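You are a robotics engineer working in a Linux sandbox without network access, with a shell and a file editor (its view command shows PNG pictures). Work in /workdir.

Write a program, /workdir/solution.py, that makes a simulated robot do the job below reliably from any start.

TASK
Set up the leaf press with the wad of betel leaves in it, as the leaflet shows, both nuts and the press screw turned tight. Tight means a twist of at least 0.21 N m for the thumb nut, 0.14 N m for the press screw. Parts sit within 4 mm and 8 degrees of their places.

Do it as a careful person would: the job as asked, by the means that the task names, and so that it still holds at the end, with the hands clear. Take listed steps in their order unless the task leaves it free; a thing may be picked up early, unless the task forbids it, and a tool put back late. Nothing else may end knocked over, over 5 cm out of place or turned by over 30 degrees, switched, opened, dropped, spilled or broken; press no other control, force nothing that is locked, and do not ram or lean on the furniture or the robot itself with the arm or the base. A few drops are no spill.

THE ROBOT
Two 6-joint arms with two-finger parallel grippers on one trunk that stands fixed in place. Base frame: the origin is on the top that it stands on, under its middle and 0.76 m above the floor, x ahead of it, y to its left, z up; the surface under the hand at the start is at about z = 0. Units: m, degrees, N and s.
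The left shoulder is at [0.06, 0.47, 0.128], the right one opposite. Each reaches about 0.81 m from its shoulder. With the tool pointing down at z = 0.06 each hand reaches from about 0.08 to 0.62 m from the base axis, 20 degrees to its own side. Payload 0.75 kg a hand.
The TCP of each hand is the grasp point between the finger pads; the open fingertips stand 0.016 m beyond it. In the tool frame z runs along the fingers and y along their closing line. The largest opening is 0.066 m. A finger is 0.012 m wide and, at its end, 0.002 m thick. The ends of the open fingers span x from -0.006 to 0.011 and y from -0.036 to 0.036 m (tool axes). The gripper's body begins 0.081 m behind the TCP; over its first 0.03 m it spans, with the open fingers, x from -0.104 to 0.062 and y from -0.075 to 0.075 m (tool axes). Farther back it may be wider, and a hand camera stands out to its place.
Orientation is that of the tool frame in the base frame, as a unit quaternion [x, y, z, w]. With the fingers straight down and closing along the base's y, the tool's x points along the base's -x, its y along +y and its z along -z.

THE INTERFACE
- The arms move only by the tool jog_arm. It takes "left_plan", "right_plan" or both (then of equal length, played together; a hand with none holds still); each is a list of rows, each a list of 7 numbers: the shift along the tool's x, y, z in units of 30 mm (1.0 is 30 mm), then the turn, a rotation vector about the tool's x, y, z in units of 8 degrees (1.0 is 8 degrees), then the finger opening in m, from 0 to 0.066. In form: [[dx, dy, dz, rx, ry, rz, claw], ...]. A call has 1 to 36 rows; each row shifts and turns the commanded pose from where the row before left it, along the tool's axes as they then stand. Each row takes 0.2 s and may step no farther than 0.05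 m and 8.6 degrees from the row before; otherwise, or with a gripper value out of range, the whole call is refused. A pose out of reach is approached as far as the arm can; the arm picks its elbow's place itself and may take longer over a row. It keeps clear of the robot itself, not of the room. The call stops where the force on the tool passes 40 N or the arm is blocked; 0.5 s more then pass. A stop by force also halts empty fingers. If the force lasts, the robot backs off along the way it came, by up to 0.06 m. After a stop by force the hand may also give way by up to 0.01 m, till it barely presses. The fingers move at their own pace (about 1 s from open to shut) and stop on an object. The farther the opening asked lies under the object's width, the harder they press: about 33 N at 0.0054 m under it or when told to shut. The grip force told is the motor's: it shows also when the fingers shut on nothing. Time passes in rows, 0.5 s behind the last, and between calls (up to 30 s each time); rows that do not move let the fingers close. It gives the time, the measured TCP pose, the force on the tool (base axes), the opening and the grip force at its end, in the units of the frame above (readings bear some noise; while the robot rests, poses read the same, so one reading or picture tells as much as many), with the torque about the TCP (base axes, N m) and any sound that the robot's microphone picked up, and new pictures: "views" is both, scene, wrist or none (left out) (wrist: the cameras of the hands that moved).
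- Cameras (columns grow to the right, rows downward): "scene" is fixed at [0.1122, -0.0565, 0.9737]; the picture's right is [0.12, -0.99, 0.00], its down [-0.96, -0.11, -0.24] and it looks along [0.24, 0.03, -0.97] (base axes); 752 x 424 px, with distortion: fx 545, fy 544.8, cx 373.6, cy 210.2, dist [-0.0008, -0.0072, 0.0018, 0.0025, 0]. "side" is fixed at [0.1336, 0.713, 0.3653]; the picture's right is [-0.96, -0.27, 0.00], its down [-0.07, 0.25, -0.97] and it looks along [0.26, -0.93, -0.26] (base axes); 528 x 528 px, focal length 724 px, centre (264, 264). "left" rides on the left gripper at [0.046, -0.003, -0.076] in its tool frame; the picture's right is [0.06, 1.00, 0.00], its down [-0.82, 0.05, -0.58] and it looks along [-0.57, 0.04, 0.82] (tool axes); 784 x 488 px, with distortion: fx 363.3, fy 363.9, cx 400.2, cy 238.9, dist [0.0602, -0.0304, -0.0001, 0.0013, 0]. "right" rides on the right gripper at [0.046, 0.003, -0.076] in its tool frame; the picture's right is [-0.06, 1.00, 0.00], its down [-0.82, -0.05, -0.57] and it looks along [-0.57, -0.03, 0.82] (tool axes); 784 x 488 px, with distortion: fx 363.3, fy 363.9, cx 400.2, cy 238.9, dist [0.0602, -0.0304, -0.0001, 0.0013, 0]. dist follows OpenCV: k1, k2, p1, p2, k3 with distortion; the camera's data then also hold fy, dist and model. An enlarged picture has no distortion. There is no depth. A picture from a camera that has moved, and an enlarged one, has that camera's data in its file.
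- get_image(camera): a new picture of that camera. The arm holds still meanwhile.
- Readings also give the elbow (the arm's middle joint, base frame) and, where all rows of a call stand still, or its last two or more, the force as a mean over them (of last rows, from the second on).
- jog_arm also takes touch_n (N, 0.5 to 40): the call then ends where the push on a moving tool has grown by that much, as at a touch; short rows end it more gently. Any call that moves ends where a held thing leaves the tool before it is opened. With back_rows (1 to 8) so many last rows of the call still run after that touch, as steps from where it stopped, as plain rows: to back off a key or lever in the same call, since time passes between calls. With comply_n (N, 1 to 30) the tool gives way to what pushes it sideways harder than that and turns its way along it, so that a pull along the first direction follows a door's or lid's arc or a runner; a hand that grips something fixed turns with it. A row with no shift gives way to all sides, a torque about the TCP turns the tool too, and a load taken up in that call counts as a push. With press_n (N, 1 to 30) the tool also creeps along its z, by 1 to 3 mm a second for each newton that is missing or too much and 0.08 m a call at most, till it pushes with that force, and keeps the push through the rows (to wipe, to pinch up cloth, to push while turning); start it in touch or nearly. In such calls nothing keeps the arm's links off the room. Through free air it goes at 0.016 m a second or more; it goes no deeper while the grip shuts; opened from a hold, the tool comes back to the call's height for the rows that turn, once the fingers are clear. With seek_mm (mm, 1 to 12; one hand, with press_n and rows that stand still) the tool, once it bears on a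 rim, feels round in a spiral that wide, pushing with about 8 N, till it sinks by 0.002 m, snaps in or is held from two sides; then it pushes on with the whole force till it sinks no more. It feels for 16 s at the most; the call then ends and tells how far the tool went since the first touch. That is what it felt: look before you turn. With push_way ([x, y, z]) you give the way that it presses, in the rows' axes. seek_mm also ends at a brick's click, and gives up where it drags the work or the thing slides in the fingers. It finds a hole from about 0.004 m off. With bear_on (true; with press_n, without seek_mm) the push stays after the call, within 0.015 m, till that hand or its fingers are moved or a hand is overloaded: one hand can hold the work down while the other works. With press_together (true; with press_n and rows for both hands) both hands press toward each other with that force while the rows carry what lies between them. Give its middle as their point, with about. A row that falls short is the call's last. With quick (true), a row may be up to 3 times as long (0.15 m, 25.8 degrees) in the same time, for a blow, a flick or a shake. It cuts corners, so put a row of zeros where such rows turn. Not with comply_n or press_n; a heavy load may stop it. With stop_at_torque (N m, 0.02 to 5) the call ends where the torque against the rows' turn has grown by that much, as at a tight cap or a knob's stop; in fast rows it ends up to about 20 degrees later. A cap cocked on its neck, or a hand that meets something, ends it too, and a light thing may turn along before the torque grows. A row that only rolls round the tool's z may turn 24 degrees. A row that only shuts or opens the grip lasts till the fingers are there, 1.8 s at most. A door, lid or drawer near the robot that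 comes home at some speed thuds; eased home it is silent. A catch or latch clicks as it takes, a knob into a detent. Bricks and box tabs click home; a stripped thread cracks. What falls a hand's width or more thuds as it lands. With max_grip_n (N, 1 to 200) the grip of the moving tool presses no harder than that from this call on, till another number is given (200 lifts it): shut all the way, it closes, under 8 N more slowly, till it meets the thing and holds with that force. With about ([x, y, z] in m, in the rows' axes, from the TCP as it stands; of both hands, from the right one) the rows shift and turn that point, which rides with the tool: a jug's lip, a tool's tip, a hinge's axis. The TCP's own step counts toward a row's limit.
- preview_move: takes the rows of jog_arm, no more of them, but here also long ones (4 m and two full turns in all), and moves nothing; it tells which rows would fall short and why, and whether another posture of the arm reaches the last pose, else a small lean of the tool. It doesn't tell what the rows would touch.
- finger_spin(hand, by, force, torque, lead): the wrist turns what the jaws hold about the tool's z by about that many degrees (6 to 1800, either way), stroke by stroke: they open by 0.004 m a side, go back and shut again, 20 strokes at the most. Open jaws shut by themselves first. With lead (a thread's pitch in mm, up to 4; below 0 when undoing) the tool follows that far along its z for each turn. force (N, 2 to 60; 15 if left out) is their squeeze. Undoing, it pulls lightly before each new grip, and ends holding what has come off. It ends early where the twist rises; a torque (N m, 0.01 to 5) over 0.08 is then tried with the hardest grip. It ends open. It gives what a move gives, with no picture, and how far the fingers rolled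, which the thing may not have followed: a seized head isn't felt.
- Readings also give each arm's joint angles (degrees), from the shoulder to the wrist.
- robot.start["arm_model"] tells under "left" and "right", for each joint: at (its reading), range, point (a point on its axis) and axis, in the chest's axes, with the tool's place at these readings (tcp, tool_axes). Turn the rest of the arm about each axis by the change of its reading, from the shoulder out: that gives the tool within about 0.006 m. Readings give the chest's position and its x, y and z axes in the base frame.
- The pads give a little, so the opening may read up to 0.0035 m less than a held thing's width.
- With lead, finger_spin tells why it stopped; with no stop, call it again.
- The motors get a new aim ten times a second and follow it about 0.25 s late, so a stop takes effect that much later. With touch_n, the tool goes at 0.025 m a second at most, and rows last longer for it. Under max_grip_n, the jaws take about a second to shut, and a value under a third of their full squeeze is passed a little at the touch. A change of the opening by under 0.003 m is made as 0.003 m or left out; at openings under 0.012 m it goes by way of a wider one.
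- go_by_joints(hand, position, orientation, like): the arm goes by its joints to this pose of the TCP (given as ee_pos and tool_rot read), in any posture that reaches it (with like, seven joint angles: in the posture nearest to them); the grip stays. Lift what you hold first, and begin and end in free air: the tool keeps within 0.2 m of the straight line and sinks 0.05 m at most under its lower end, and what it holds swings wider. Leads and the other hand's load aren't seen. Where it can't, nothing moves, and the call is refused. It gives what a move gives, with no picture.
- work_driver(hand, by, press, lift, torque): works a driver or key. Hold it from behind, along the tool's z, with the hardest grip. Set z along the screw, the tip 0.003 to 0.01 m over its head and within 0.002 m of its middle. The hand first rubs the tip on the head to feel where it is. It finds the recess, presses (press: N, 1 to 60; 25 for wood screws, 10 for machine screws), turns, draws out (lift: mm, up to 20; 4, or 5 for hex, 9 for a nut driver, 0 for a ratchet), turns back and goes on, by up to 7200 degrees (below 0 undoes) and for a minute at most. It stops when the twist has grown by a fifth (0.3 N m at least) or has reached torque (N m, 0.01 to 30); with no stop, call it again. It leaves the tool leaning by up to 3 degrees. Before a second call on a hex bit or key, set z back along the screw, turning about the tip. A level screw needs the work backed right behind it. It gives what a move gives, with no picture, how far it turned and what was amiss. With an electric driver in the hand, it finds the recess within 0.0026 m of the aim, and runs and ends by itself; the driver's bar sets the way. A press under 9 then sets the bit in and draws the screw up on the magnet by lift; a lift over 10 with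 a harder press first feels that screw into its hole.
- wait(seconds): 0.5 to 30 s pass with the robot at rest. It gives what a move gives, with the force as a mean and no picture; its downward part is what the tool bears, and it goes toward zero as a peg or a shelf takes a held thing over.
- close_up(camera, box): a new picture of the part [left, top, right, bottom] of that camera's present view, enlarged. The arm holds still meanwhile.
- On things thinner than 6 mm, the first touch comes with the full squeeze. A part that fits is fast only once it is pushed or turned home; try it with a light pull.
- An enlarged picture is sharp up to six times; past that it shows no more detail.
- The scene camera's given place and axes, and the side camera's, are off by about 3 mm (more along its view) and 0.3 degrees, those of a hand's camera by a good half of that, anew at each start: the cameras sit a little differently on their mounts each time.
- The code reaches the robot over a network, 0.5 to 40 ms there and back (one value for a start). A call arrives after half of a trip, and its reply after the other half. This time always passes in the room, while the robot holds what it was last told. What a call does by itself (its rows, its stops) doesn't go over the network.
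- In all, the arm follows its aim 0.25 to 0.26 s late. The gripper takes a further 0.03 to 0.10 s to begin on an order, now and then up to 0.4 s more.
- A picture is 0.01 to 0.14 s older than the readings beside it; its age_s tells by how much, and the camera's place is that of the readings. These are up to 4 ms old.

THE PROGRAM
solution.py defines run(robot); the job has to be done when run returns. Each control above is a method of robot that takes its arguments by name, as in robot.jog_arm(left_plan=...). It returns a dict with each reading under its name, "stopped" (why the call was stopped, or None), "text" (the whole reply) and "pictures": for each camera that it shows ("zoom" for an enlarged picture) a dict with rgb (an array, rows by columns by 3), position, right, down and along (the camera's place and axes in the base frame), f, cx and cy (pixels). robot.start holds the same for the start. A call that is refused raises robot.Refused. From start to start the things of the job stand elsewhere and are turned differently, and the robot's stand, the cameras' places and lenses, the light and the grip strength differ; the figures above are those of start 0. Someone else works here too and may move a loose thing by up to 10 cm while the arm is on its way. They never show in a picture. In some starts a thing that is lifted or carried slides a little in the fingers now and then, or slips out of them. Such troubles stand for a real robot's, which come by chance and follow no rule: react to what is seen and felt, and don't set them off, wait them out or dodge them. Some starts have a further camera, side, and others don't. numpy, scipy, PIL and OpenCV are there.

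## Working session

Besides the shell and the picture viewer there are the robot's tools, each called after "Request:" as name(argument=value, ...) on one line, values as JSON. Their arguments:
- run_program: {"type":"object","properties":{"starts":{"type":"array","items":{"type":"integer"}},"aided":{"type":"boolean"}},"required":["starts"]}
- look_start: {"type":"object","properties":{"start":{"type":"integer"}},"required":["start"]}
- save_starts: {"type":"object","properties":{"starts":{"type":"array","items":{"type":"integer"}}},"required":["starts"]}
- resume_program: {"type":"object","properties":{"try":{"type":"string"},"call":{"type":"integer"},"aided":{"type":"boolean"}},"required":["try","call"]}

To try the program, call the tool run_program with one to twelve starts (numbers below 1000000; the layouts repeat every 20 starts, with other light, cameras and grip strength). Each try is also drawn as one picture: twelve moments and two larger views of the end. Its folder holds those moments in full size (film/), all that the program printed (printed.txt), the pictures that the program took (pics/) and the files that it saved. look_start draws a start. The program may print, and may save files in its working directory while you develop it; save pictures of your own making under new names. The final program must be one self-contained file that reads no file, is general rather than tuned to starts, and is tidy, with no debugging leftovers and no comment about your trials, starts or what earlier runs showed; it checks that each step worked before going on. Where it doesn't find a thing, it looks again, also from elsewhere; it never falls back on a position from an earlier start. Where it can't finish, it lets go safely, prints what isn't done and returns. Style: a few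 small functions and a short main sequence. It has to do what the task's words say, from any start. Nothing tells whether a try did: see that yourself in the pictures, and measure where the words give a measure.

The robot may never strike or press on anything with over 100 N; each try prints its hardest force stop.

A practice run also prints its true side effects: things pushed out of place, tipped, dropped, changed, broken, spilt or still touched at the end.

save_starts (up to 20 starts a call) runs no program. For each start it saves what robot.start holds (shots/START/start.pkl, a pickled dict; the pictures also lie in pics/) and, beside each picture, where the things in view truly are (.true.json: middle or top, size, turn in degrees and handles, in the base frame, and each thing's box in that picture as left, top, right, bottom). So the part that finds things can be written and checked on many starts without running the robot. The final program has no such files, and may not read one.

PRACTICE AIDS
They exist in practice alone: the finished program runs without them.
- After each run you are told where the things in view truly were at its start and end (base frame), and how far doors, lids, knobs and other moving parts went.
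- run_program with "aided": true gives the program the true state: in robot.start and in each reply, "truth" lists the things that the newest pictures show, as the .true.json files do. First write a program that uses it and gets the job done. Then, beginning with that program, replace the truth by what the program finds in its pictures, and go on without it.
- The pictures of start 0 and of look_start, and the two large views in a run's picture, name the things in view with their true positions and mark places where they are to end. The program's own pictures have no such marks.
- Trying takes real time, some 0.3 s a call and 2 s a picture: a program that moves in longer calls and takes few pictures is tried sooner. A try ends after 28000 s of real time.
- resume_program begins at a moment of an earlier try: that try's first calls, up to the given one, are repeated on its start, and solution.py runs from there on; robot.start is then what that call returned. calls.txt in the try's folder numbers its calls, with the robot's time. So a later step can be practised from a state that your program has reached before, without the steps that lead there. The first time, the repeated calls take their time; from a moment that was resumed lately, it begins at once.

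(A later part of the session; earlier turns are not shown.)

```bash
cd /workdir && cat src/g_arm.py src/h_plan.py
```

```text
DOWN = np.diag([-1.0, 1.0, -1.0])
OPEN = 0.066
POLE = np.array([-0.03, 0.0])
SAG = np.radians([0, -0.3, 0.1, 0, 0, 0])
FRICTION = np.radians([0.22, 0.6, 0.55, 0.15, 0.25, 0.25])
SLACK = np.radians([0.035, 0.08, 0.1, 0.08, 0.1, 0.2])
PACE = 1 / np.radians([3.5, 3, 5, 7, 7, 8])


class Trouble(Exception):
    """A step didn't work."""


class Moved(Trouble):
    """The frame or a board isn't where it was."""


class Arm:
    """One arm. Poses are true ones in the cloth's frame; the joints' own errors are learnt from the hand's pictures."""

    def __init__(self, robot, side):
        self.robot, self.side = robot, side
        chest = pose(np.array(robot.start["chest axes"], float).T, robot.start["chest position"])
        self.told = self.true = Linkage(apply(chest, robot.start["arm_model"][side]["point"][1]))
        self.doubt = np.diag(np.square([0.02, 0.02, 0.02, 0.06, 0.06, 0.04, 0.01, 0.008, 0.004, 0.006, 0.006, 0.001, 0.001, 0.002]))
        self.claw, self.lead, self.held, self.placed = OPEN, SAG, None, False
        self.take(robot.start)
        self.aim = self.seen_at = self.q
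        self.lens = View(robot.start["pictures"][side])
        self.eye = self.calibrate(self.lens)

    def take(self, reply):
        get = lambda key: reply[f"{self.side}_{key}"]
        self.read = pose(Rotation.from_quat(get("tool_rot")).as_matrix(), get("ee_pos"))
        self.q, self.width, self.reply = self.told.solve(self.read), get("grip_width"), reply
        self.force, self.twist = np.array(get("ft_force")), -self.read[:3, 2] @ get("moment")
        return reply

    @property
    def tool(self):
        return self.true.forward(self.q)

    def calibrate(self, view):
        """The camera's pose on the hand, from the fingers in its picture."""
        view.T = inv(self.read) @ view.told
        fingers = Fingers(self.width)
        tries = [fit(fingers, pose(p=(x, y, 0)), [view], [0.002] * 3 + [0.003] * 3, (0.001, 0.0005, 0.0003, 0.0002), about=np.eye(4))
                 for x in (-0.003, 0, 0.003) for y in (-0.002, 0, 0.002)]
        return inv(max(tries, key=lambda t: t[1])[0]) @ view.T

    def look(self, cloth):
        """A picture of the hand's camera, placed by the cloth in it; the arm learns where it truly is."""
        view = View(self.robot.get_image(camera=self.side)["pictures"][self.side], self.lens.white)
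        fingers = Fingers(self.width)
        for piece in fingers.both(Fingers.WEDGE) + fingers.both(Fingers.ROOT):
            view.cover(piece, 3, self.eye)
        clear = view.free.copy()
        if self.held:
            for piece in self.held.shape.pieces:
                view.cover(apply(self.held.in_hand, piece), 8, self.eye)
        self.placed |= self.learn(cloth, view)
        view.free, view.T = clear, self.tool @ self.eye
        return view

    def learn(self, cloth, view):
        """Corrects the arm's errors by the cloth in the picture, unless that is too little to outweigh what is known."""
        self.doubt[:6, :6] += np.eye(6) * (0.0004 + 0.0006 * np.abs(self.q - self.seen_at).max()) ** 2
        self.seen_at, start = self.q, self.true.errors
        camera = lambda errors: Linkage(self.told.shoulder, errors).forward(self.q) @ self.eye
        J = np.array([gap(camera(start + 1e-5 * e), camera(start)) * 1e5 for e in np.eye(len(start))]).T
        expected = J @ self.doubt @ J.T
        for rough in (False, True)[int(np.trace(expected[:3, :3]) > 0.004 ** 2):]:
            found = cloth.locate(view, camera(start), rough)
            if found:
                T, noise, count = found
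                weight, off = np.linalg.inv(expected + noise + np.diag([0.0001] * 3 + [0.0004] * 3) ** 2), gap(T, camera(start))
                if count >= (25 if rough else 10) and off @ weight @ off < 40 + count:
                    gain, errors = self.doubt @ J.T @ weight, start
                    for _ in range(3):
                        errors = start + gain @ (gap(T, camera(errors)) + J @ (errors - start))
                    self.true, self.doubt = Linkage(self.told.shoulder, errors), self.doubt - gain @ J @ self.doubt
                    return True
        return False

    def rows_to(self, aim):
        """The rows that take the commanded pose to that of these joint angles."""
        start = self.told.forward(self.aim)
        move, self.aim = gap(self.told.forward(aim), start), aim
        n = 1 + int(max(np.linalg.norm(move[:3]) / 0.048, np.degrees(np.linalg.norm(move[3:])) / 8.4))
        axes = [rot(move[3:] * i / n) @ start[:3, :3] for i in range(n)]
        return [[*(move[:3] @ R / n / 0.03), *(np.degrees(move[3:] @ R) / n / 8), self.claw] for R in axes]

    def still(self, n):
        return [[0] * 6 + [self.claw]] * n

    def play(self, rows, may_stop=False, **options):
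        """Runs the rows and tells whether they were stopped. Trouble where they shouldn't be, or the part has left the fingers."""
        for i in range(0, len(rows), 36):
            plan = [[float(v) for v in row] for row in rows[i:i + 36]]
            stopped = self.take(self.robot.jog_arm(**{self.side + "_plan": plan}, **options))["stopped"]
            short = any("out of reach" in key for key in self.reply)
            if stopped or "press_n" in options:
                self.aim, self.lead = self.q, np.zeros(6)
            elif short:
                self.aim = self.q + self.lead
            if self.held and (self.width < 0.004 or "left the tool" in str(stopped)):
                self.held, lost = None, self.held
                raise Trouble(f"the {lost.kind} left the fingers")
            if short or (stopped and not may_stop):
                raise Trouble(stopped or f"the {self.side} arm falls short")
        return bool(stopped)

    def follow(self, path, rest=1):
        """Goes through these joint angles. Each joint's aim leads it by what its friction holds back,
        and by what it fell short of in the last move."""
        at, short, rows = self.q, self.aim - self.q - self.lead, []
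        for q in np.clip(path, *Linkage.LIMITS):
            moves = abs(q - at) > SLACK
            self.lead = np.where(moves, SAG + FRICTION * np.sign(q - at), self.lead)
            at = np.where(moves, q, at)
            rows += self.rows_to(at + self.lead + short)
        self.play(rows + self.still(rest))

    def roll(self, angle, rest=0, pace=24, **options):
        """Turns the last joint alone, by at most pace degrees a row."""
        n = 1 + int(abs(np.degrees(angle)) / pace)
        self.aim = self.aim + angle * np.eye(6)[5]
        return self.play([[0] * 5 + [np.degrees(angle) / n / 8, self.claw]] * n + self.still(rest), **options)

    def go(self, goal, step=0.01):
        """Goes straight to goal, or as far as the arm stretches."""
        start = self.tool
        move = gap(self.toward(start, goal), start)
        n = 1 + int(max(np.linalg.norm(move[:3]) / step, np.linalg.norm(move[3:]) / (8 * step)))
        self.follow([self.true.solve(nudge(start, move * i / n)) for i in range(1, n + 1)])

    def toward(self, start, goal):
        """The last pose on the line from start to goal that the arm reaches."""
        line = (nudge(start, gap(goal, start) * share) for share in np.linspace(1, 0, 11))
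        return next((T for T in line if self.strain(T) < np.inf), start)

    def ease(self, goal, way=-UP, point=(0, 0, 0.02), within=1, steer=0.8):
        """Feels its way in small steps till the point of the tool is at its place in goal, or till the hand bears on something.
        Where it arrives too far to the side, it takes a new run-up. Gives how much of the way is left."""
        free, left, point, run_ups = max(1, -self.force @ way), np.inf, pose(p=point), 2
        for _ in range(25):
            miss, before, push = gap(goal @ point, self.tool @ point), left, -self.force @ way
            left = miss[:3] @ way
            miss[:3] -= way * left
            if 0.0008 < before - left < 1:
                free = (free + push) / 2
            elif push > free + 4.5:
                break
            step = np.clip(0.7 * left, 0.0015, 0.006)
            if left < 0.001:
                if not run_ups or max(np.linalg.norm(miss[:3]), -left / 2) < within:
                    break
                step, run_ups = left - 0.005, run_ups - 1
            self.follow([self.true.solve(nudge(self.tool @ point, steer * miss + np.r_[way * step, 0, 0, 0]) @ inv(point))], 0)
        return left

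    def seek(self):
        """Presses down lightly and feels round for the hole."""
        self.play(self.still(4), may_stop=True, press_n=6, seek_mm=4, push_way=[float(v) for v in -self.tool[2, :3]])

    def relax(self):
        """Takes the push off whatever the hand touches."""
        self.lead = SAG
        self.play(self.rows_to(self.q + self.lead))

    def fingers(self, opening, force=None):
        self.claw = float(np.clip(opening, 0, OPEN))
        self.play(self.still(4), **({"max_grip_n": force} if force else {}))

    @property
    def parking(self):
        return downward(0, (0.25, self.told.shoulder[1], 0.27))

    def cloud(self):
        hand = hand_points(max(self.claw, self.width))
        return np.vstack([hand, apply(self.held.in_hand, self.held.shape.points)]) if self.held else hand

    def cramped(self, T):
        """Whether the arm at this pose comes too near the camera's post or its own base."""
        base, wrist, shares = self.told.shoulder, apply(T, -self.true.hand), np.array([[0], [0.25], [0.5], [1]])
        arm, hand = wrist + shares * (base - wrist), wrist + shares * (T[:3, 3] - wrist)
        return near(POLE, 0.125)(np.vstack([arm, hand])).any() or near(base, 0.18)(hand).any()

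    def strain(self, T):
        """How awkward a pose is for the arm; infinite out of reach."""
        spare = np.degrees(self.true.spare(self.true.solve(T)))
        if (spare < (2, 1, 4, 3, 1, 3)).any() or self.cramped(T):
            return np.inf
        return (np.clip(1 - spare / (20, 10, 35, 20, 12, 25), 0, 1) ** 2).sum() * 2 + 1 + T[2, 2]

    def travel(self, goal, room):
        """Goes to goal by the shortest of some ways that keeps well clear of everything."""
        cloud, start, end = self.cloud(), self.q, self.true.solve(goal)
        raised = lambda q, a: np.clip(q + np.radians(a) * np.array([0, -1, 0.3, 0, 0.7 * np.cos(q[3]), 0]), *Linkage.LIMITS)
        rng = np.random.default_rng(0)
        ways = [[start, raised(start, a), raised(end, b), end] for a in (0, 5, 10, 18, 28) for b in (0, 5, 10, 18, 28)]
        ways += [[start, raised(start, a), raised((start + end) / 2 + rng.normal(0, 0.3, 6), 20), raised(end, a), end] for a in (0, 5, 12) * 20]
        length = lambda way: np.linalg.norm(np.diff(way, axis=0)[:, :3], axis=1).sum()
        least, best = 25, None
        for way in sorted(ways, key=length):
            path, cost = joint_line(way), length(way)
            for q in np.vstack([np.linspace(a, b, 4)[1:] for a, b in zip([start, *path], path)]):
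                if cost > least:
                    break
                T = self.true.forward(q)
                cost += room.risk(apply(T, cloud)) + 2 * self.cramped(T)
            if cost < least:
                least, best = cost, path
        if best is None:
            raise Trouble(f"the {self.side} arm finds no clear way")
        self.lead = self.aim - self.q
        self.follow(best, 2)


def joint_line(way):
    """Joint angles through these corners, a row's worth apart."""
    return np.vstack([between(a * PACE, b * PACE, 1)[1:] / PACE for a, b in zip(way, way[1:]) if (a != b).any()] or way[-1:])


def close_up(robot, camera, view, point, radius):
    middle = view.project(np.asarray(point, float))
    half = view.K[0, 0] * radius / np.linalg.norm(view.eye - point)
    size = np.array(view.rgb.shape[1::-1])
    half = np.minimum(max(half, size[1] / 12) * size / size[1], size / 2)
    if np.any(middle < 0) or np.any(middle > size):
        return None
    middle = np.clip(middle, half, size - half)
    box = [int(v) for v in (*(middle - half), *(middle + half))]
    return View(robot.close_up(camera=camera, box=box)["pictures"]["zoom"], view.white)


def downward(yaw, p):
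    """The tool pointing down; at yaw 0 its camera looks along the base's x."""
    return pose(rot(UP * yaw) @ DOWN, p)
SPINS = np.radians(np.arange(0, 360, 15))
PADS, TIPS = 0.003, 0.0169  # the middle of the pads along the tool's x, and the finger ends along its z
TURNING = (45, -45, 60, -60, 75, -75, 90, -90, 105, -105, 120, -120, 135, -135)
# kind: the squeeze, and its grips: the width there, the fingers' opening round that, the height on the part's axis,
# how far the finger ends go past that, and the leans of the tool from the axis
GRIPS = {
    "beaker": (15, [(0.058, 0.066, 0.046, 0.008, (0, 15, -15)), (0.058, 0.066, 0.026, 0.006, TURNING)]),
    "basket": (15, [(0.0486, 0.06, 0.043, 0.006, (0, 15, -15)), (0.0486, 0.06, 0.018, 0.006, TURNING[6:]), (0.0486, 0.06, 0.041, 0.005, TURNING[:6])]),
    "wad": (4, [(0.033, 0.048, 0.011, 0.0035, (0, 15, -15)), (0.033, 0.048, 0.009, 0.004, TURNING[:8])]),
    "piston": (10, [(0.016, 0.032, 0.039, 0.007, (0, 15, -15, 30, -30)), (0.016, 0.032, 0.027, 0.005, TURNING)]),
    "crossbar": (30, [(0.03, 0.042, 0.0055, 0.0025, (0, 15, -15, 25, -25))]),
    "nut": (19, [(0.027, 0.04, 0.009, 0.005, (0, 6, -6, 20, -20, 35, -35)), (0.027, 0.04, 0.009, 0.004, TURNING)]),
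    "screw": (22, [(0.04, 0.057, 0.054, 0.01, (0, 6, -6, 20, -20)), (0.04, 0.057, 0.054, 0.008, TURNING),
                   (0.012, 0.028, 0.01, 0.007, TURNING[10:] + (150, -150))]),
}
# kind: how far it goes down its thread, the thread's pitch, and the twist that is asked for
THREADS = {"nut": (0.0065, 0.00125, 0.21), "screw": (0.01, 0.002, 0.14)}


class Thing:
    """T: its pose, None while it is held or not found. views: the hand's pictures that last showed it.
    not_at: spots where it was looked for in vain. askew: it may lie tilted without showing it."""

    def __init__(self, kind):
        self.kind, self.shape = kind, SHAPES[kind]
        self.T = self.in_hand = self.seat = None
        self.views, self.not_at, self.seated, self.askew = [], [], False, False

    @property
    def points(self):
        return apply(self.T, self.shape.points)

    @property
    def middle(self):
        return apply(self.T, self.shape.middle)

    def spins(self, T):
        """The turns about its own axis that leave the part at T as it is, the first with its y axis level."""
        if self.kind == "crossbar":
            return np.array([0, np.pi])
        return np.arctan2(T[2, 1], T[2, 0]) + (SPINS if abs(T[2, 2]) > 0.5 else SPINS[::12])


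class Place:
    """A pose for a part, on a host or on the table. rim: how high over it the part may meet an edge.
    floor: how high over it the finger ends have to stay."""

    def __init__(self, local, host=None, rim=0.0, floor=-1.0):
        self.local, self.host, self.rim, self.floor = local, host, rim, floor

    @property
    def T(self):
        return self.host.T @ self.local if self.host else self.local

    def fall(self, grasp):
        """From how high a part in this grasp has to be let go."""
        return max(0.006 * grasp.rolled, self.floor - apply(grasp.T, grasp.hand)[:, 2].min())


class Grasp:
    """The tool's pose T in a part's frame, the hand's points as it opens there, and what speaks against this grasp."""

    def __init__(self, kind, T, width, opening, cost=0):
        self.T, self.width, self.opening, self.cost, self.hand = T, width, opening, cost, hand_points(opening)
        self.lean, self.rolled = np.degrees(np.arccos(np.clip(-T[2, 2], -1, 1))), abs(T[2, 1]) > 0.14
        self.may_seat = not self.rolled and self.lean < (100 if kind in THREADS else 35)


def grasps(kind):
    """The tool leans about its closing line and, to take a bar that lies askew by its edges, rolls.
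    Low parts may be taken less deep, and the bar off its middle."""
    ways = [(0, 0, lean, *grip) for *grip, leans in GRIPS[kind][1] for lean in leans]
    if kind == "crossbar":
        ways += [(0, roll, 0, *ways[0][3:6], 0.0045) for roll in (12, -12, 20, -20, 30, -30)]
        ways = [(x, *way[1:]) for way in ways for x in (0, 0.02, -0.02)]
    return [Grasp(kind, pose(rot([np.radians(roll), 0, 0]) @ turn_y(np.radians(lean)) @ DOWN, (x, 0, height)) @ pose(p=(-PADS, 0, depth - less - TIPS)),
                  width, opening, 40 * abs(x) + 400 * less + 0.3 * (0 < abs(lean) < 10))
            for x, roll, lean, width, opening, height, depth in ways for less in (0, 0.0025)[:1 + (kind in ("crossbar", "nut"))]]


def held_grasp(arm):
    return Grasp(arm.held.kind, inv(arm.held.in_hand), arm.width, arm.width + 0.012)


def effort(arm, room, hand, tool, lift):
    """How hard it is to work at this tool pose, and to leave it backward or upward; infinite where it can't be done."""
    cost = arm.strain(tool)
    if cost == np.inf or arm.strain(backed(tool, 0.015)) == np.inf:
        return np.inf
    P = apply(tool, hand)
    margin = min(room.clearance(P), room.clearance(P - 0.02 * tool[:3, 2]))
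    return max(cost, arm.strain(lifted(tool, lift))) + (np.inf, 2.5, 0.8, 0.2, 0)[margin] + 25 * room.trespass(P)


def best_spin(arm, grasp, room, thing, place=None, lift=0.03):
    """The effort of taking the part with this grasp, or of leaving it at the place, and the part's easiest turn for that."""
    if place is thing.seat and not grasp.may_seat:
        return np.inf, 0
    T, lift = (lifted(place.T, place.fall(grasp)), max(0, place.rim - place.fall(grasp)) + 0.012) if place else (thing.T, lift)
    tools = [(spun(T, angle) @ grasp.T, angle) for angle in thing.spins(T)]
    return min((effort(arm, room, grasp.hand, tool, lift) + 0.05 * abs(arm.true.solve(tool) - arm.q).max(), angle) for tool, angle in tools)


def stands(room, kind):
    """Free level places to set a part down on, upright and lying, the roomiest first."""
    tall = cv2.distanceTransform((room.height < 0.01).astype(np.uint8), cv2.DIST_L2, 3) * room.STEP
    spots = np.array([(x, y, 0) for x in np.arange(0.1, room.far - 0.03, 0.015) for y in np.arange(room.sides[0] + 0.04, room.sides[1] - 0.04, 0.015)])
    spots = spots[np.argsort(0.15 * abs(spots[:, 1]) - np.minimum(tall[room.cells(spots)], 0.09))]
    stances = [(0, yaw) for yaw in (SPINS[:12:3] if kind == "crossbar" else SPINS[:int(kind != "screw")])]
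    stances += [(LOOKS[kind][3][0], yaw) for yaw in SPINS[::3] if kind != "crossbar"]
    places = []
    for angle, yaw in stances:
        T, taken = resting(kind, angle, yaw, np.zeros(3)), []
        P = apply(T, SHAPES[kind].points[::3])
        for spot in spots:
            if len(taken) < (4 if angle or kind == "crossbar" else 8) and all(np.linalg.norm(spot - other) > 0.08 for other in taken):
                low, high = room.ground(P * 1.15 + spot)
                if high < min(0.009, low + 0.001) and room.clearance(P + spot + UP * 0.012) == 4:
                    taken.append(spot)
                    places.append(Place(pose(T[:3, :3], T[:3, 3] + spot + UP * high)))
    return places


def route(arms, room, thing):
    """The first move of the easiest way for the part to its seat, straight or with new grasps at stops on the table:
    the arm, its grasp, and the place to bring the part to."""
    efforts = lambda holds, places: np.array([[best_spin(*hold, room, thing, place)[0] for hold in holds] for place in places])
    holds = [(arm, grasp) for grasp in grasps(thing.kind) for arm in arms]
    first = [(arm, held_grasp(arm)) for arm in arms if arm.held] or holds
    costs = np.array([grasp.cost for _, grasp in holds])
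    taking = efforts(holds, [None])[0] + costs if first is holds else 0
    places = [thing.seat]
    total = taking + efforts(first, places)
    if total.min() > 2.5 or thing.askew:
        places += stands(room, thing.kind)
        table = efforts(holds, places)
        hops = (table[:, None] + table[None] + costs).min(axis=2) + 2
        onward = np.r_[0, hops[1:, 0]]
        for _ in range(2):
            onward = np.minimum(onward, (hops + onward).min(axis=1))
        total = taking + (table if first is holds else efforts(first, places)) + onward[:, None]
        total[0] += 50 * thing.askew
    if total.min() == np.inf:
        raise Trouble(f"no way to bring the {thing.kind} to its place")
    place, hold = np.unravel_index(total.argmin(), total.shape)
    return *first[hold], places[place]


def viewpoint(arm, room, point, distance, unlike=()):
    """A clear tool pose from which the hand's camera sees the point, from another side than the views in unlike."""
    options, cloud = [], arm.cloud()
    for yaw in SPINS:
        for far, lean in ((1, 0), (1, -0.3), (1, 0.3), (1.15, 0.15), (1.3, 0), (1.3, 0.35), (1.7, 0), (1.7, 0.35), (1.7, -0.35)):
            R = turn_z(yaw) @ turn_y(-lean) @ DOWN
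            way = R @ arm.eye[:3, 2]
            T = pose(R, point - way * distance * far - R @ arm.eye[:3, 3])
            same = max([way @ unit(point - view.eye) for view in unlike], default=0)
            cost = arm.strain(T) + 2 * far + 0.2 * abs(arm.true.solve(T) - arm.q).max() + 15 * max(0, same - 0.85)
            options.append((cost, len(options), T))
    for cost, _, T in sorted(options):
        P = apply(T, cloud)
        if cost < np.inf and P[:, 2].min() > 0.068 and room.clearance(P, 0.025) == 4 and room.in_sight(apply(T, arm.eye[:3, 3]), point):
            return T
    return None
```

```bash
cd /workdir && cat src/i_bench.py src/j_job.py
```

```text
FOUND = {"blue board": 0.22, "teal board": 0.22, "frame": 0.22, "crossbar": 0.3, "basket": 0.28, "beaker": 0.25, "piston": 0.27,
         "wad": 0.2, "screw": 0.22, "nut": 0.46}
SLEEVE = (0.075, 0, 0.034)
GRIPPED = np.array([0.002, 0.002, 0.0001, 0.02, 0.02, 0.03])
SLID = np.array([0.003, 0.001, 0.003, 0.03, 0.12, 0.03])


class Bench:
    """The robot at its table, and what it knows of the things there. One arm is busy at a time; the other is parked."""

    def __init__(self, robot):
        self.robot, self.arms = robot, [Arm(robot, side) for side in ("left", "right")]
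        self.boards = [Thing("blue board"), Thing("teal board")]
        self.frame = Thing("frame")
        self.parts = [Thing(kind) for kind in ("crossbar", "basket", "beaker", "piston", "wad", "screw", "nut", "nut")]
        self.busy = self.scene = self.before = self.cloth = None

    def known(self, without=None):
        return [thing for thing in [*self.boards, self.frame, *self.parts] if thing.T is not None and thing is not without]

    def room(self, without=None):
        return Room(self.known(without))

    def around(self, thing):
        """The shapes and poses of what may hide the thing."""
        others = [(other.shape, other.T) for other in self.known(thing) if other not in self.boards]
        return others + [(arm.held.shape, arm.tool @ arm.held.in_hand) for arm in self.arms if arm.held]

    def shift(self, thing, T):
        """Notes a new pose; what is seated goes along with the frame."""
        for part in self.parts:
            if part.seated and thing is self.frame:
                part.T = T @ inv(thing.T) @ part.T
        thing.T = T

    def begin(self):
        for arm in self.arms:
            arm.follow(joint_line([arm.q, arm.true.solve(arm.parking)]))
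        self.survey()
        on_board = lambda P: np.any([(abs(apply(inv(board.T), P)[..., :2]) < (0.19, 0.082)).all(axis=-1) for board in self.boards], axis=0)
        for part in self.parts:
            part.T = self.search(part, self.scene, on_board, fallen=False)
        self.cloth = Cloth(self.scene, self.known())

    def survey(self):
        """Takes the scene camera's pictures with both arms parked, and finds the boards and the frame in them."""
        self.use(None)
        for _ in range(3):
            whole = View(self.robot.get_image(camera="scene")["pictures"]["scene"], self.scene and self.scene[0].white)
            pieces = [close_up(self.robot, "scene", whole, np.array([x, y, 0]), 0.135) for x in (0.2, 0.42) for y in (-0.22, 0, 0.22)]
            self.before, self.scene = self.scene, [whole] + [view for view in pieces if view]
            poses = [find_board(board.kind, self.scene[1:]) for board in self.boards] + [self.search(self.frame, self.scene)]
            if all(T is not None for T in poses):
                break
        else:
            raise Trouble("the frame and the boards aren't to be seen")
        if self.frame.T is not None and poses[2][:3, 0] @ self.frame.T[:3, 0] < 0:
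            poses[2] = spun(poses[2], np.pi)
        for thing, T in zip([*self.boards, self.frame], poses):
            self.shift(thing, T)

    def candidates(self, thing, views, where, before=None, fallen=True, count=4):
        """Groups of poses that the thing may have in these pictures from one eye, away from the other parts."""
        taken = [part.middle for part in self.parts if part.T is not None and thing not in (part, self.frame)] + thing.not_at
        taken += [apply(self.boards[1].T, SLEEVE)] if thing.kind == "nut" else []
        eye = views[0].eye

        def allowed(P):
            rays, ok = unit(P - eye), where(P)
            for spot in taken:
                ok &= rays @ unit(spot - eye) < np.cos(0.016 / np.linalg.norm(spot - eye))
            return ok
        return guesses(thing.kind, views, allowed, count, before, fallen)

    def search(self, thing, views, where=near(UP, 1), before=None, fallen=True, least=0.75):
        """The thing's likeliest pose in these pictures from one eye; None if nothing looks like it."""
        found = [(None, least * FOUND[thing.kind])]
        for tries in self.candidates(thing, views, where, before, fallen):
            sharp = [view for view in views[1:] if view.shows(tries[0][:3, 3], 30)][:1] or views[:1]
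            found.append(best_fit(thing.kind, tries, sharp, self.around(thing)))
        return max(found, key=lambda result: result[1])[0]

    def use(self, arm):
        """Parks the other arm. An arm learns from high up where it truly is before it goes near anything."""
        if self.busy not in (None, arm):
            self.busy.travel(self.busy.parking, self.room())
        self.busy, views = arm, []
        for x in (0.15, 0.3, 0.1, 0.4, 0.2) if arm else ():
            if not arm.placed:
                views += self.look_at(np.array([x, self.frame.T[1, 3], 0]), 0.4, views)
        if arm and not arm.placed:
            raise Trouble(f"the {arm.side} hand's camera finds no bearings")

    def look_at(self, point, distance, unlike=()):
        """The busy hand's picture of the point, in a list that is empty where it can't get one."""
        room = self.room()
        T = viewpoint(self.busy, room, point, distance, unlike)
        if T is None:
            return []
        self.busy.travel(T, room)
        return [self.busy.look(self.cloth)]

    def look_round(self, point, distance, count):
        """Pictures of the point from several sides, by the nearer hand if it can."""
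        for arm in sorted(self.arms, key=lambda arm: abs(arm.told.shoulder[1] - point[1]) - 0.12 * (arm is self.busy)):
            self.use(arm)
            views = []
            for _ in range(count):
                views += self.look_at(point, distance, views)
            if views:
                return views
        return []

    def confirm(self, thing, views):
        """Fits a thing again where it was. False where these pictures should show it there and don't."""
        fixed = thing.seated or thing not in self.parts
        T, score, sight = best_fit(thing.kind, [thing.T], views, self.around(thing), ON_TABLE if fixed else LOOSE)
        slight = fixed and np.linalg.norm(apply(T, thing.shape.points) - thing.points, axis=1).max() < 0.004
        if score > FOUND[thing.kind] and sight > (0.08 if slight else 0.3):
            self.shift(thing, T)
        return score > 0.7 * FOUND[thing.kind] or sight < 0.5

    def inspect(self, part):
        """Finds the part's exact pose near where it is thought to be, and checks on its neighbours. False if it isn't there."""
        spot = part.middle
        views, T, score = self.look_round(np.r_[spot[:2], part.points[:, 2].max()], 0.17, 2), None, 0
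        if views:
            groups = [[part.T]] + [tries for view in views for tries in self.candidates(part, [view], near(spot, 0.05), count=1)]
            T, score, _ = max((best_fit(part.kind, tries, views, self.around(part)) for tries in groups), key=lambda result: result[1])
        part.T, part.views, part.not_at = (T, views, []) if score > FOUND[part.kind] else (None, [], part.not_at + [spot])
        for thing in self.known(part) if views else ():
            if not thing.seated and np.linalg.norm(thing.middle - spot) < 0.17 and not self.confirm(thing, views):
                if thing not in self.parts:
                    raise Moved(f"the {thing.kind} has moved")
                T = self.search(thing, views[-1:], near(thing.middle, 0.12), least=1.1)
                thing.T = thing.T if T is None else T
        return part.T is not None

    def sightings(self, part):
        """Poses that the part may have: where it was, where the scene has changed, in its seat, anywhere in the scene
        camera's pictures, and anywhere in those of the hands."""
        yield part.T
        self.survey()
        yield self.search(part, self.scene, before=self.before)
        yield part.seat.T
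        for _ in range(3):
            yield self.search(part, self.scene)
        for y in (-0.28, -0.1, 0.1, 0.28):
            for x in (0.15, 0.3, 0.45):
                for view in self.look_round(np.array([x, y, 0]), 0.28, 1):
                    yield self.search(part, [view], least=1)

    def find(self, part):
        """Makes sure of the part's pose."""
        for part.T in self.sightings(part):
            if part.T is not None and self.inspect(part):
                return
        part.not_at = []
        raise Trouble(f"the {part.kind} isn't to be found")

    def check_hand(self, carried=True):
        """A picture of the busy hand, by which the part's pose in its fingers is fitted anew.
        One picture tells little of the depth, so that is kept unless the part shows to have slid."""
        arm, part = self.busy, self.busy.held
        view = arm.look(self.cloth)
        own = copy.copy(view)
        own.T = arm.eye
        turns = (0,) if part.kind == "wad" else (0, 0.2, -0.2)
        tries = [nudge(part.in_hand, np.array([0, 0, z, 0, a, 0])) for z in (0, 0.004) for a in turns]
        T, score, _ = best_fit(part.kind, tries, [own], spread=SLID)
        seen = [unit(apply(place, part.shape.middle) - own.eye) for place in (T, part.in_hand)]
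        if not carried or (np.linalg.norm(seen[0] - seen[1]) < 0.012 and np.linalg.norm(gap(T, part.in_hand)[3:]) < 0.06):
            T, score, _ = best_fit(part.kind, [part.in_hand], [own], spread=GRIPPED)
        if score > 0.5 * FOUND[part.kind]:
            part.in_hand = T
        return view
STROKE = np.radians(142)
WRIST_FRICTION = 0.14
ON_THREAD = np.array([0.002, 0.002, 0.001, 0.01, 0.01, 0.01])


def approach(bench, arm, part, grasp, lift=0.03):
    """Brings the open hand up to the part and makes sure that it is still there. Gives the tool's pose for the grasp."""
    bench.use(arm)
    spin, was = best_spin(arm, grasp, bench.room(part), part, lift=lift)[1], part.middle
    tool, arm.claw = spun(part.T, spin) @ grasp.T, grasp.opening
    arm.travel(arm.toward(tool, backed(tool, 0.035)), bench.room())
    view, others = arm.look(bench.cloth), bench.around(part)
    T, score, sight = best_fit(part.kind, [part.T], [view], others)
    if score < 0.6 * FOUND[part.kind] or np.linalg.norm(apply(T, part.shape.middle) - was) > 0.005:
        raise Trouble(f"the {part.kind} isn't where it was")
    part.T = refit(part.kind, part.T, part.views + [view], LOOSE, (0.0008, 0.0004, 0.0003), others)[0]
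    return spun(part.T, spin) @ grasp.T


def clasp(arm, part, grasp, tool, force=None):
    """Feels its way to this tool pose and shuts the fingers on the part."""
    if arm.ease(tool, way=tool[:3, 2], within=0.0013) > 0.003:
        raise Trouble(f"the fingers don't get round the {part.kind}")
    arm.relax()
    arm.fingers(0, force or GRIPS[part.kind][0])
    if abs(arm.width - grasp.width) > 0.006:
        raise Trouble(f"the fingers missed the {part.kind}")


def pick(bench, part):
    room = bench.room(part)
    part.askew = part.kind == "wad" and np.ptp(room.ground(part.points)) > 0.003
    arm, grasp, _ = route(bench.arms, room, part)
    clasp(arm, part, grasp, approach(bench, arm, part, grasp))
    arm.held, part.in_hand, part.T = part, inv(arm.tool) @ part.T, None
    bench.check_hand(carried=False)
    arm.go(lifted(arm.tool, 0.05))


def sink(arm, place, down, steer):
    """Lets the held part down into its place. False where it stays on the rim."""
    fall, entry = place.fall(held_grasp(arm)), place.rim - 0.004
    if entry > max(fall, 0.003) and down(entry, steer=steer) > entry + 0.0025:
        return False
    return down(fall or -0.004, steer=steer if fall else steer / 4) < max(fall + 0.0025, 0.55 * place.rim)


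def lower(bench, arm, place):
    """Brings the held part over the place, lines it up by the hand's pictures and lowers it till it bears."""
    bench.use(arm)
    part = arm.held
    spin = best_spin(arm, held_grasp(arm), bench.room(), part, place)[1]
    goal = lambda height: lifted(spun(place.T, spin), height) @ inv(part.in_hand)
    down = lambda height, **how: arm.ease(goal(height), point=part.in_hand[:3, 3], **how) + height
    arm.travel(arm.toward(goal(place.rim), goal(place.rim + 0.028)), bench.room())
    for height, within in ((0.012, 1), (0.003, 0.001 if place.host else 0.003)):
        view = bench.check_hand()
        if place is part.seat and not held_grasp(arm).may_seat:
            raise Trouble(f"the {part.kind} has slid in the fingers")
        for host in dict.fromkeys([bench.frame, place.host]) if place.host else ():
            if not bench.confirm(host, [view]):
                raise Moved(f"the {host.kind} has moved")
        down(place.rim + height, within=within)
    if not sink(arm, place, down, 0.8) and place.host:
        arm.relax()
        arm.seek()
        if not sink(arm, place, down, 0):
            raise Trouble(f"the {part.kind} doesn't go in")


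def let_go(arm):
    part = arm.held
    arm.relax()
    arm.held, part.T = None, arm.tool @ part.in_hand
    arm.fingers(arm.width + 0.01)
    arm.go(backed(arm.tool, 0.035))


def put(bench, arm, place):
    part = arm.held
    lower(bench, arm, place)
    let_go(arm)
    part.T = place.T


def wrench(arm, twist):
    """Turns on in small steps till the wrist bears well over this twist. False if the fingers slip or the part turns on."""
    start = arm.tool
    for _ in range(14):
        arm.roll(np.radians(2), rest=2)
        if arm.twist > 1.25 * twist + WRIST_FRICTION:
            return True
        if np.linalg.norm(gap(arm.tool, start)[:3]) > 0.003:
            break
    return False


def turning_hold(bench, part):
    """The arm and the grasp from above that suit best to turn the part."""
    room = bench.room(part)
    holds = [(arm, grasp) for grasp in grasps(part.kind) if grasp.lean < 10 for arm in bench.arms]
    efforts = [best_spin(arm, grasp, room, part, lift=0)[0] + grasp.cost for arm, grasp in holds]
    if min(efforts) == np.inf:
        raise Trouble(f"no hand can turn the {part.kind}")
    return holds[np.argmin(efforts)]


def tighten(bench, part):
    """Runs a nut or the screw down its thread with the wrist's axis on its own, stroke by stroke.
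    Where it meets resistance, takes it deep between the pads with the hardest grip, and pulls it tight."""
    (arm, grasp), (_, pitch, twist) = turning_hold(bench, part), THREADS[part.kind]
    axis, start = approach(bench, arm, part, grasp, lift=0) @ pose(p=(PADS, 0, 0)), part.middle

    def grip(angle, offset, force=None):
        arm.roll(angle - arm.q[5], rest=1)
        part.T = best_fit(part.kind, [part.T], [arm.look(bench.cloth)], bench.around(part), ON_THREAD)[0]
        tool = spun(pose(axis[:3, :3], axis[:3, 3] + part.middle - start), angle - arm.true.solve(axis)[5])
        clasp(arm, part, grasp, tool @ pose(p=offset), force)

    def release():
        arm.relax()
        arm.fingers(grasp.opening)

    for _ in range(14):
        grip(-STROKE, (-0.0005, 0, 0))
        stopped = arm.roll(2 * STROKE, pace=8, may_stop=True, stop_at_torque=0.1)
        part.T = lifted(part.T, -pitch * (arm.q[5] + STROKE) / (2 * np.pi))
        release()
        if stopped:
            grip(arm.q[5] - np.radians(15), (-PADS, 0, 0.002), 200)
            tight = wrench(arm, twist)
            release()
            if tight:
                return arm.go(backed(arm.tool, 0.035))
    raise Trouble(f"the {part.kind} doesn't come tight")


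def sits(bench, part):
    """Looks whether the part is where it belongs in the end."""
    home = lambda: lifted(part.seat.T, -THREADS.get(part.kind, [0])[0])
    views = [bench.busy.look(bench.cloth)] + bench.look_round(apply(home(), 2 * part.shape.middle), 0.2, 1)
    if not bench.confirm(bench.frame, views):
        raise Moved("the frame has moved")
    T, score, _ = best_fit(part.kind, [home()], views, bench.around(part))
    part.seated = score > 0.7 * FOUND[part.kind] and np.linalg.norm(gap(T, home())[:3]) < 0.004 and T[2, 2] > np.cos(0.12)
    part.T = home() if part.seated else part.T
    return part.seated


def move(bench, part):
    """One move of the part toward its seat."""
    if not any(arm.held for arm in bench.arms):
        bench.find(part)
        off = gap(part.T, part.seat.T)
        there = np.linalg.norm(off[:2]) < 0.006 and part.T[2, 2] > 0.95 and -0.025 < off[2] < 0.012
        if there and part.kind in THREADS:
            tighten(bench, part)
        if there and (sits(bench, part) or part.kind in THREADS):
            return
        pick(bench, part)
    arm, _, place = route(bench.arms, bench.room(), part)
    put(bench, arm, place)
    if place is part.seat and part.kind not in THREADS:
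        sits(bench, part)


def back_off(bench):
    """Gets the busy hand clear of whatever it is at, with empty fingers opened."""
    arm = bench.busy
    if arm:
        arm.relax()
        if not arm.held:
            arm.fingers(max(arm.claw, arm.width + 0.01))
        arm.go(lifted(arm.tool, 0.05) if arm.held else backed(arm.tool, 0.05))


def mount(bench, part):
    """Brings the part to its seat, and tries again where a move doesn't work."""
    troubles, last = [], None
    for _ in range(16):
        try:
            if last:
                back_off(bench)
            if isinstance(last, Moved):
                bench.survey()
            last = None
            move(bench, part)
        except Trouble as trouble:
            last = trouble
            troubles.append(str(trouble))
            if troubles.count(str(trouble)) == 4:
                raise
            print(f"Trying again: {trouble}.")
        if part.seated:
            return
    raise Trouble(f"the {part.kind} can't be brought to its seat")


def withdraw(bench):
    """Sets down what is held and parks the hands."""
    back_off(bench)
    for arm in bench.arms:
        if arm.held:
            room, grasp = bench.room(), held_grasp(arm)
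            put(bench, arm, min(stands(room, arm.held.kind), key=lambda place: best_spin(arm, grasp, room, arm.held, place)[0]))
    bench.use(None)


def steps(bench):
    """The parts in the leaflet's order, each with its seat. A nut's and the screw's is the start of the thread."""
    crossbar, basket, beaker, piston, wad, screw, nut, other_nut = bench.parts
    beaker.seat = Place(pose(p=(0, 0, 0.016)), bench.frame, rim=0.005)
    basket.seat = Place(pose(p=(0, 0, 0.0225)), beaker, rim=0.03)
    wad.seat = Place(pose(p=(0, 0, 0.002)), basket, rim=0.047, floor=0.049)
    piston.seat = Place(pose(p=(0, 0, 0.0197)), basket, rim=0.029)
    crossbar.seat = Place(pose(p=(0, 0, 0.117)), bench.frame, rim=0.026)
    nut.seat = Place(pose(p=(-0.062, 0, 0.134)), bench.frame, rim=0.009)
    other_nut.seat = Place(pose(p=(0.062, 0, 0.134)), bench.frame, rim=0.009)
    screw.seat = Place(pose(), crossbar, rim=0.014)
    return [beaker, basket, wad, piston, crossbar, nut, other_nut, screw]


def run(robot):
    bench = Bench(robot)
    parts = steps(bench)
    try:
        bench.begin()
        for part in parts:
            mount(bench, part)
    except Trouble as trouble:
        print(f"Stopped: {trouble}. Not done: " + ", ".join(part.kind for part in parts if not part.seated))
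    for _ in range(3):
        try:
            return withdraw(bench)
        except Trouble as trouble:
            print(f"The hands aren't parked yet: {trouble}.")
```

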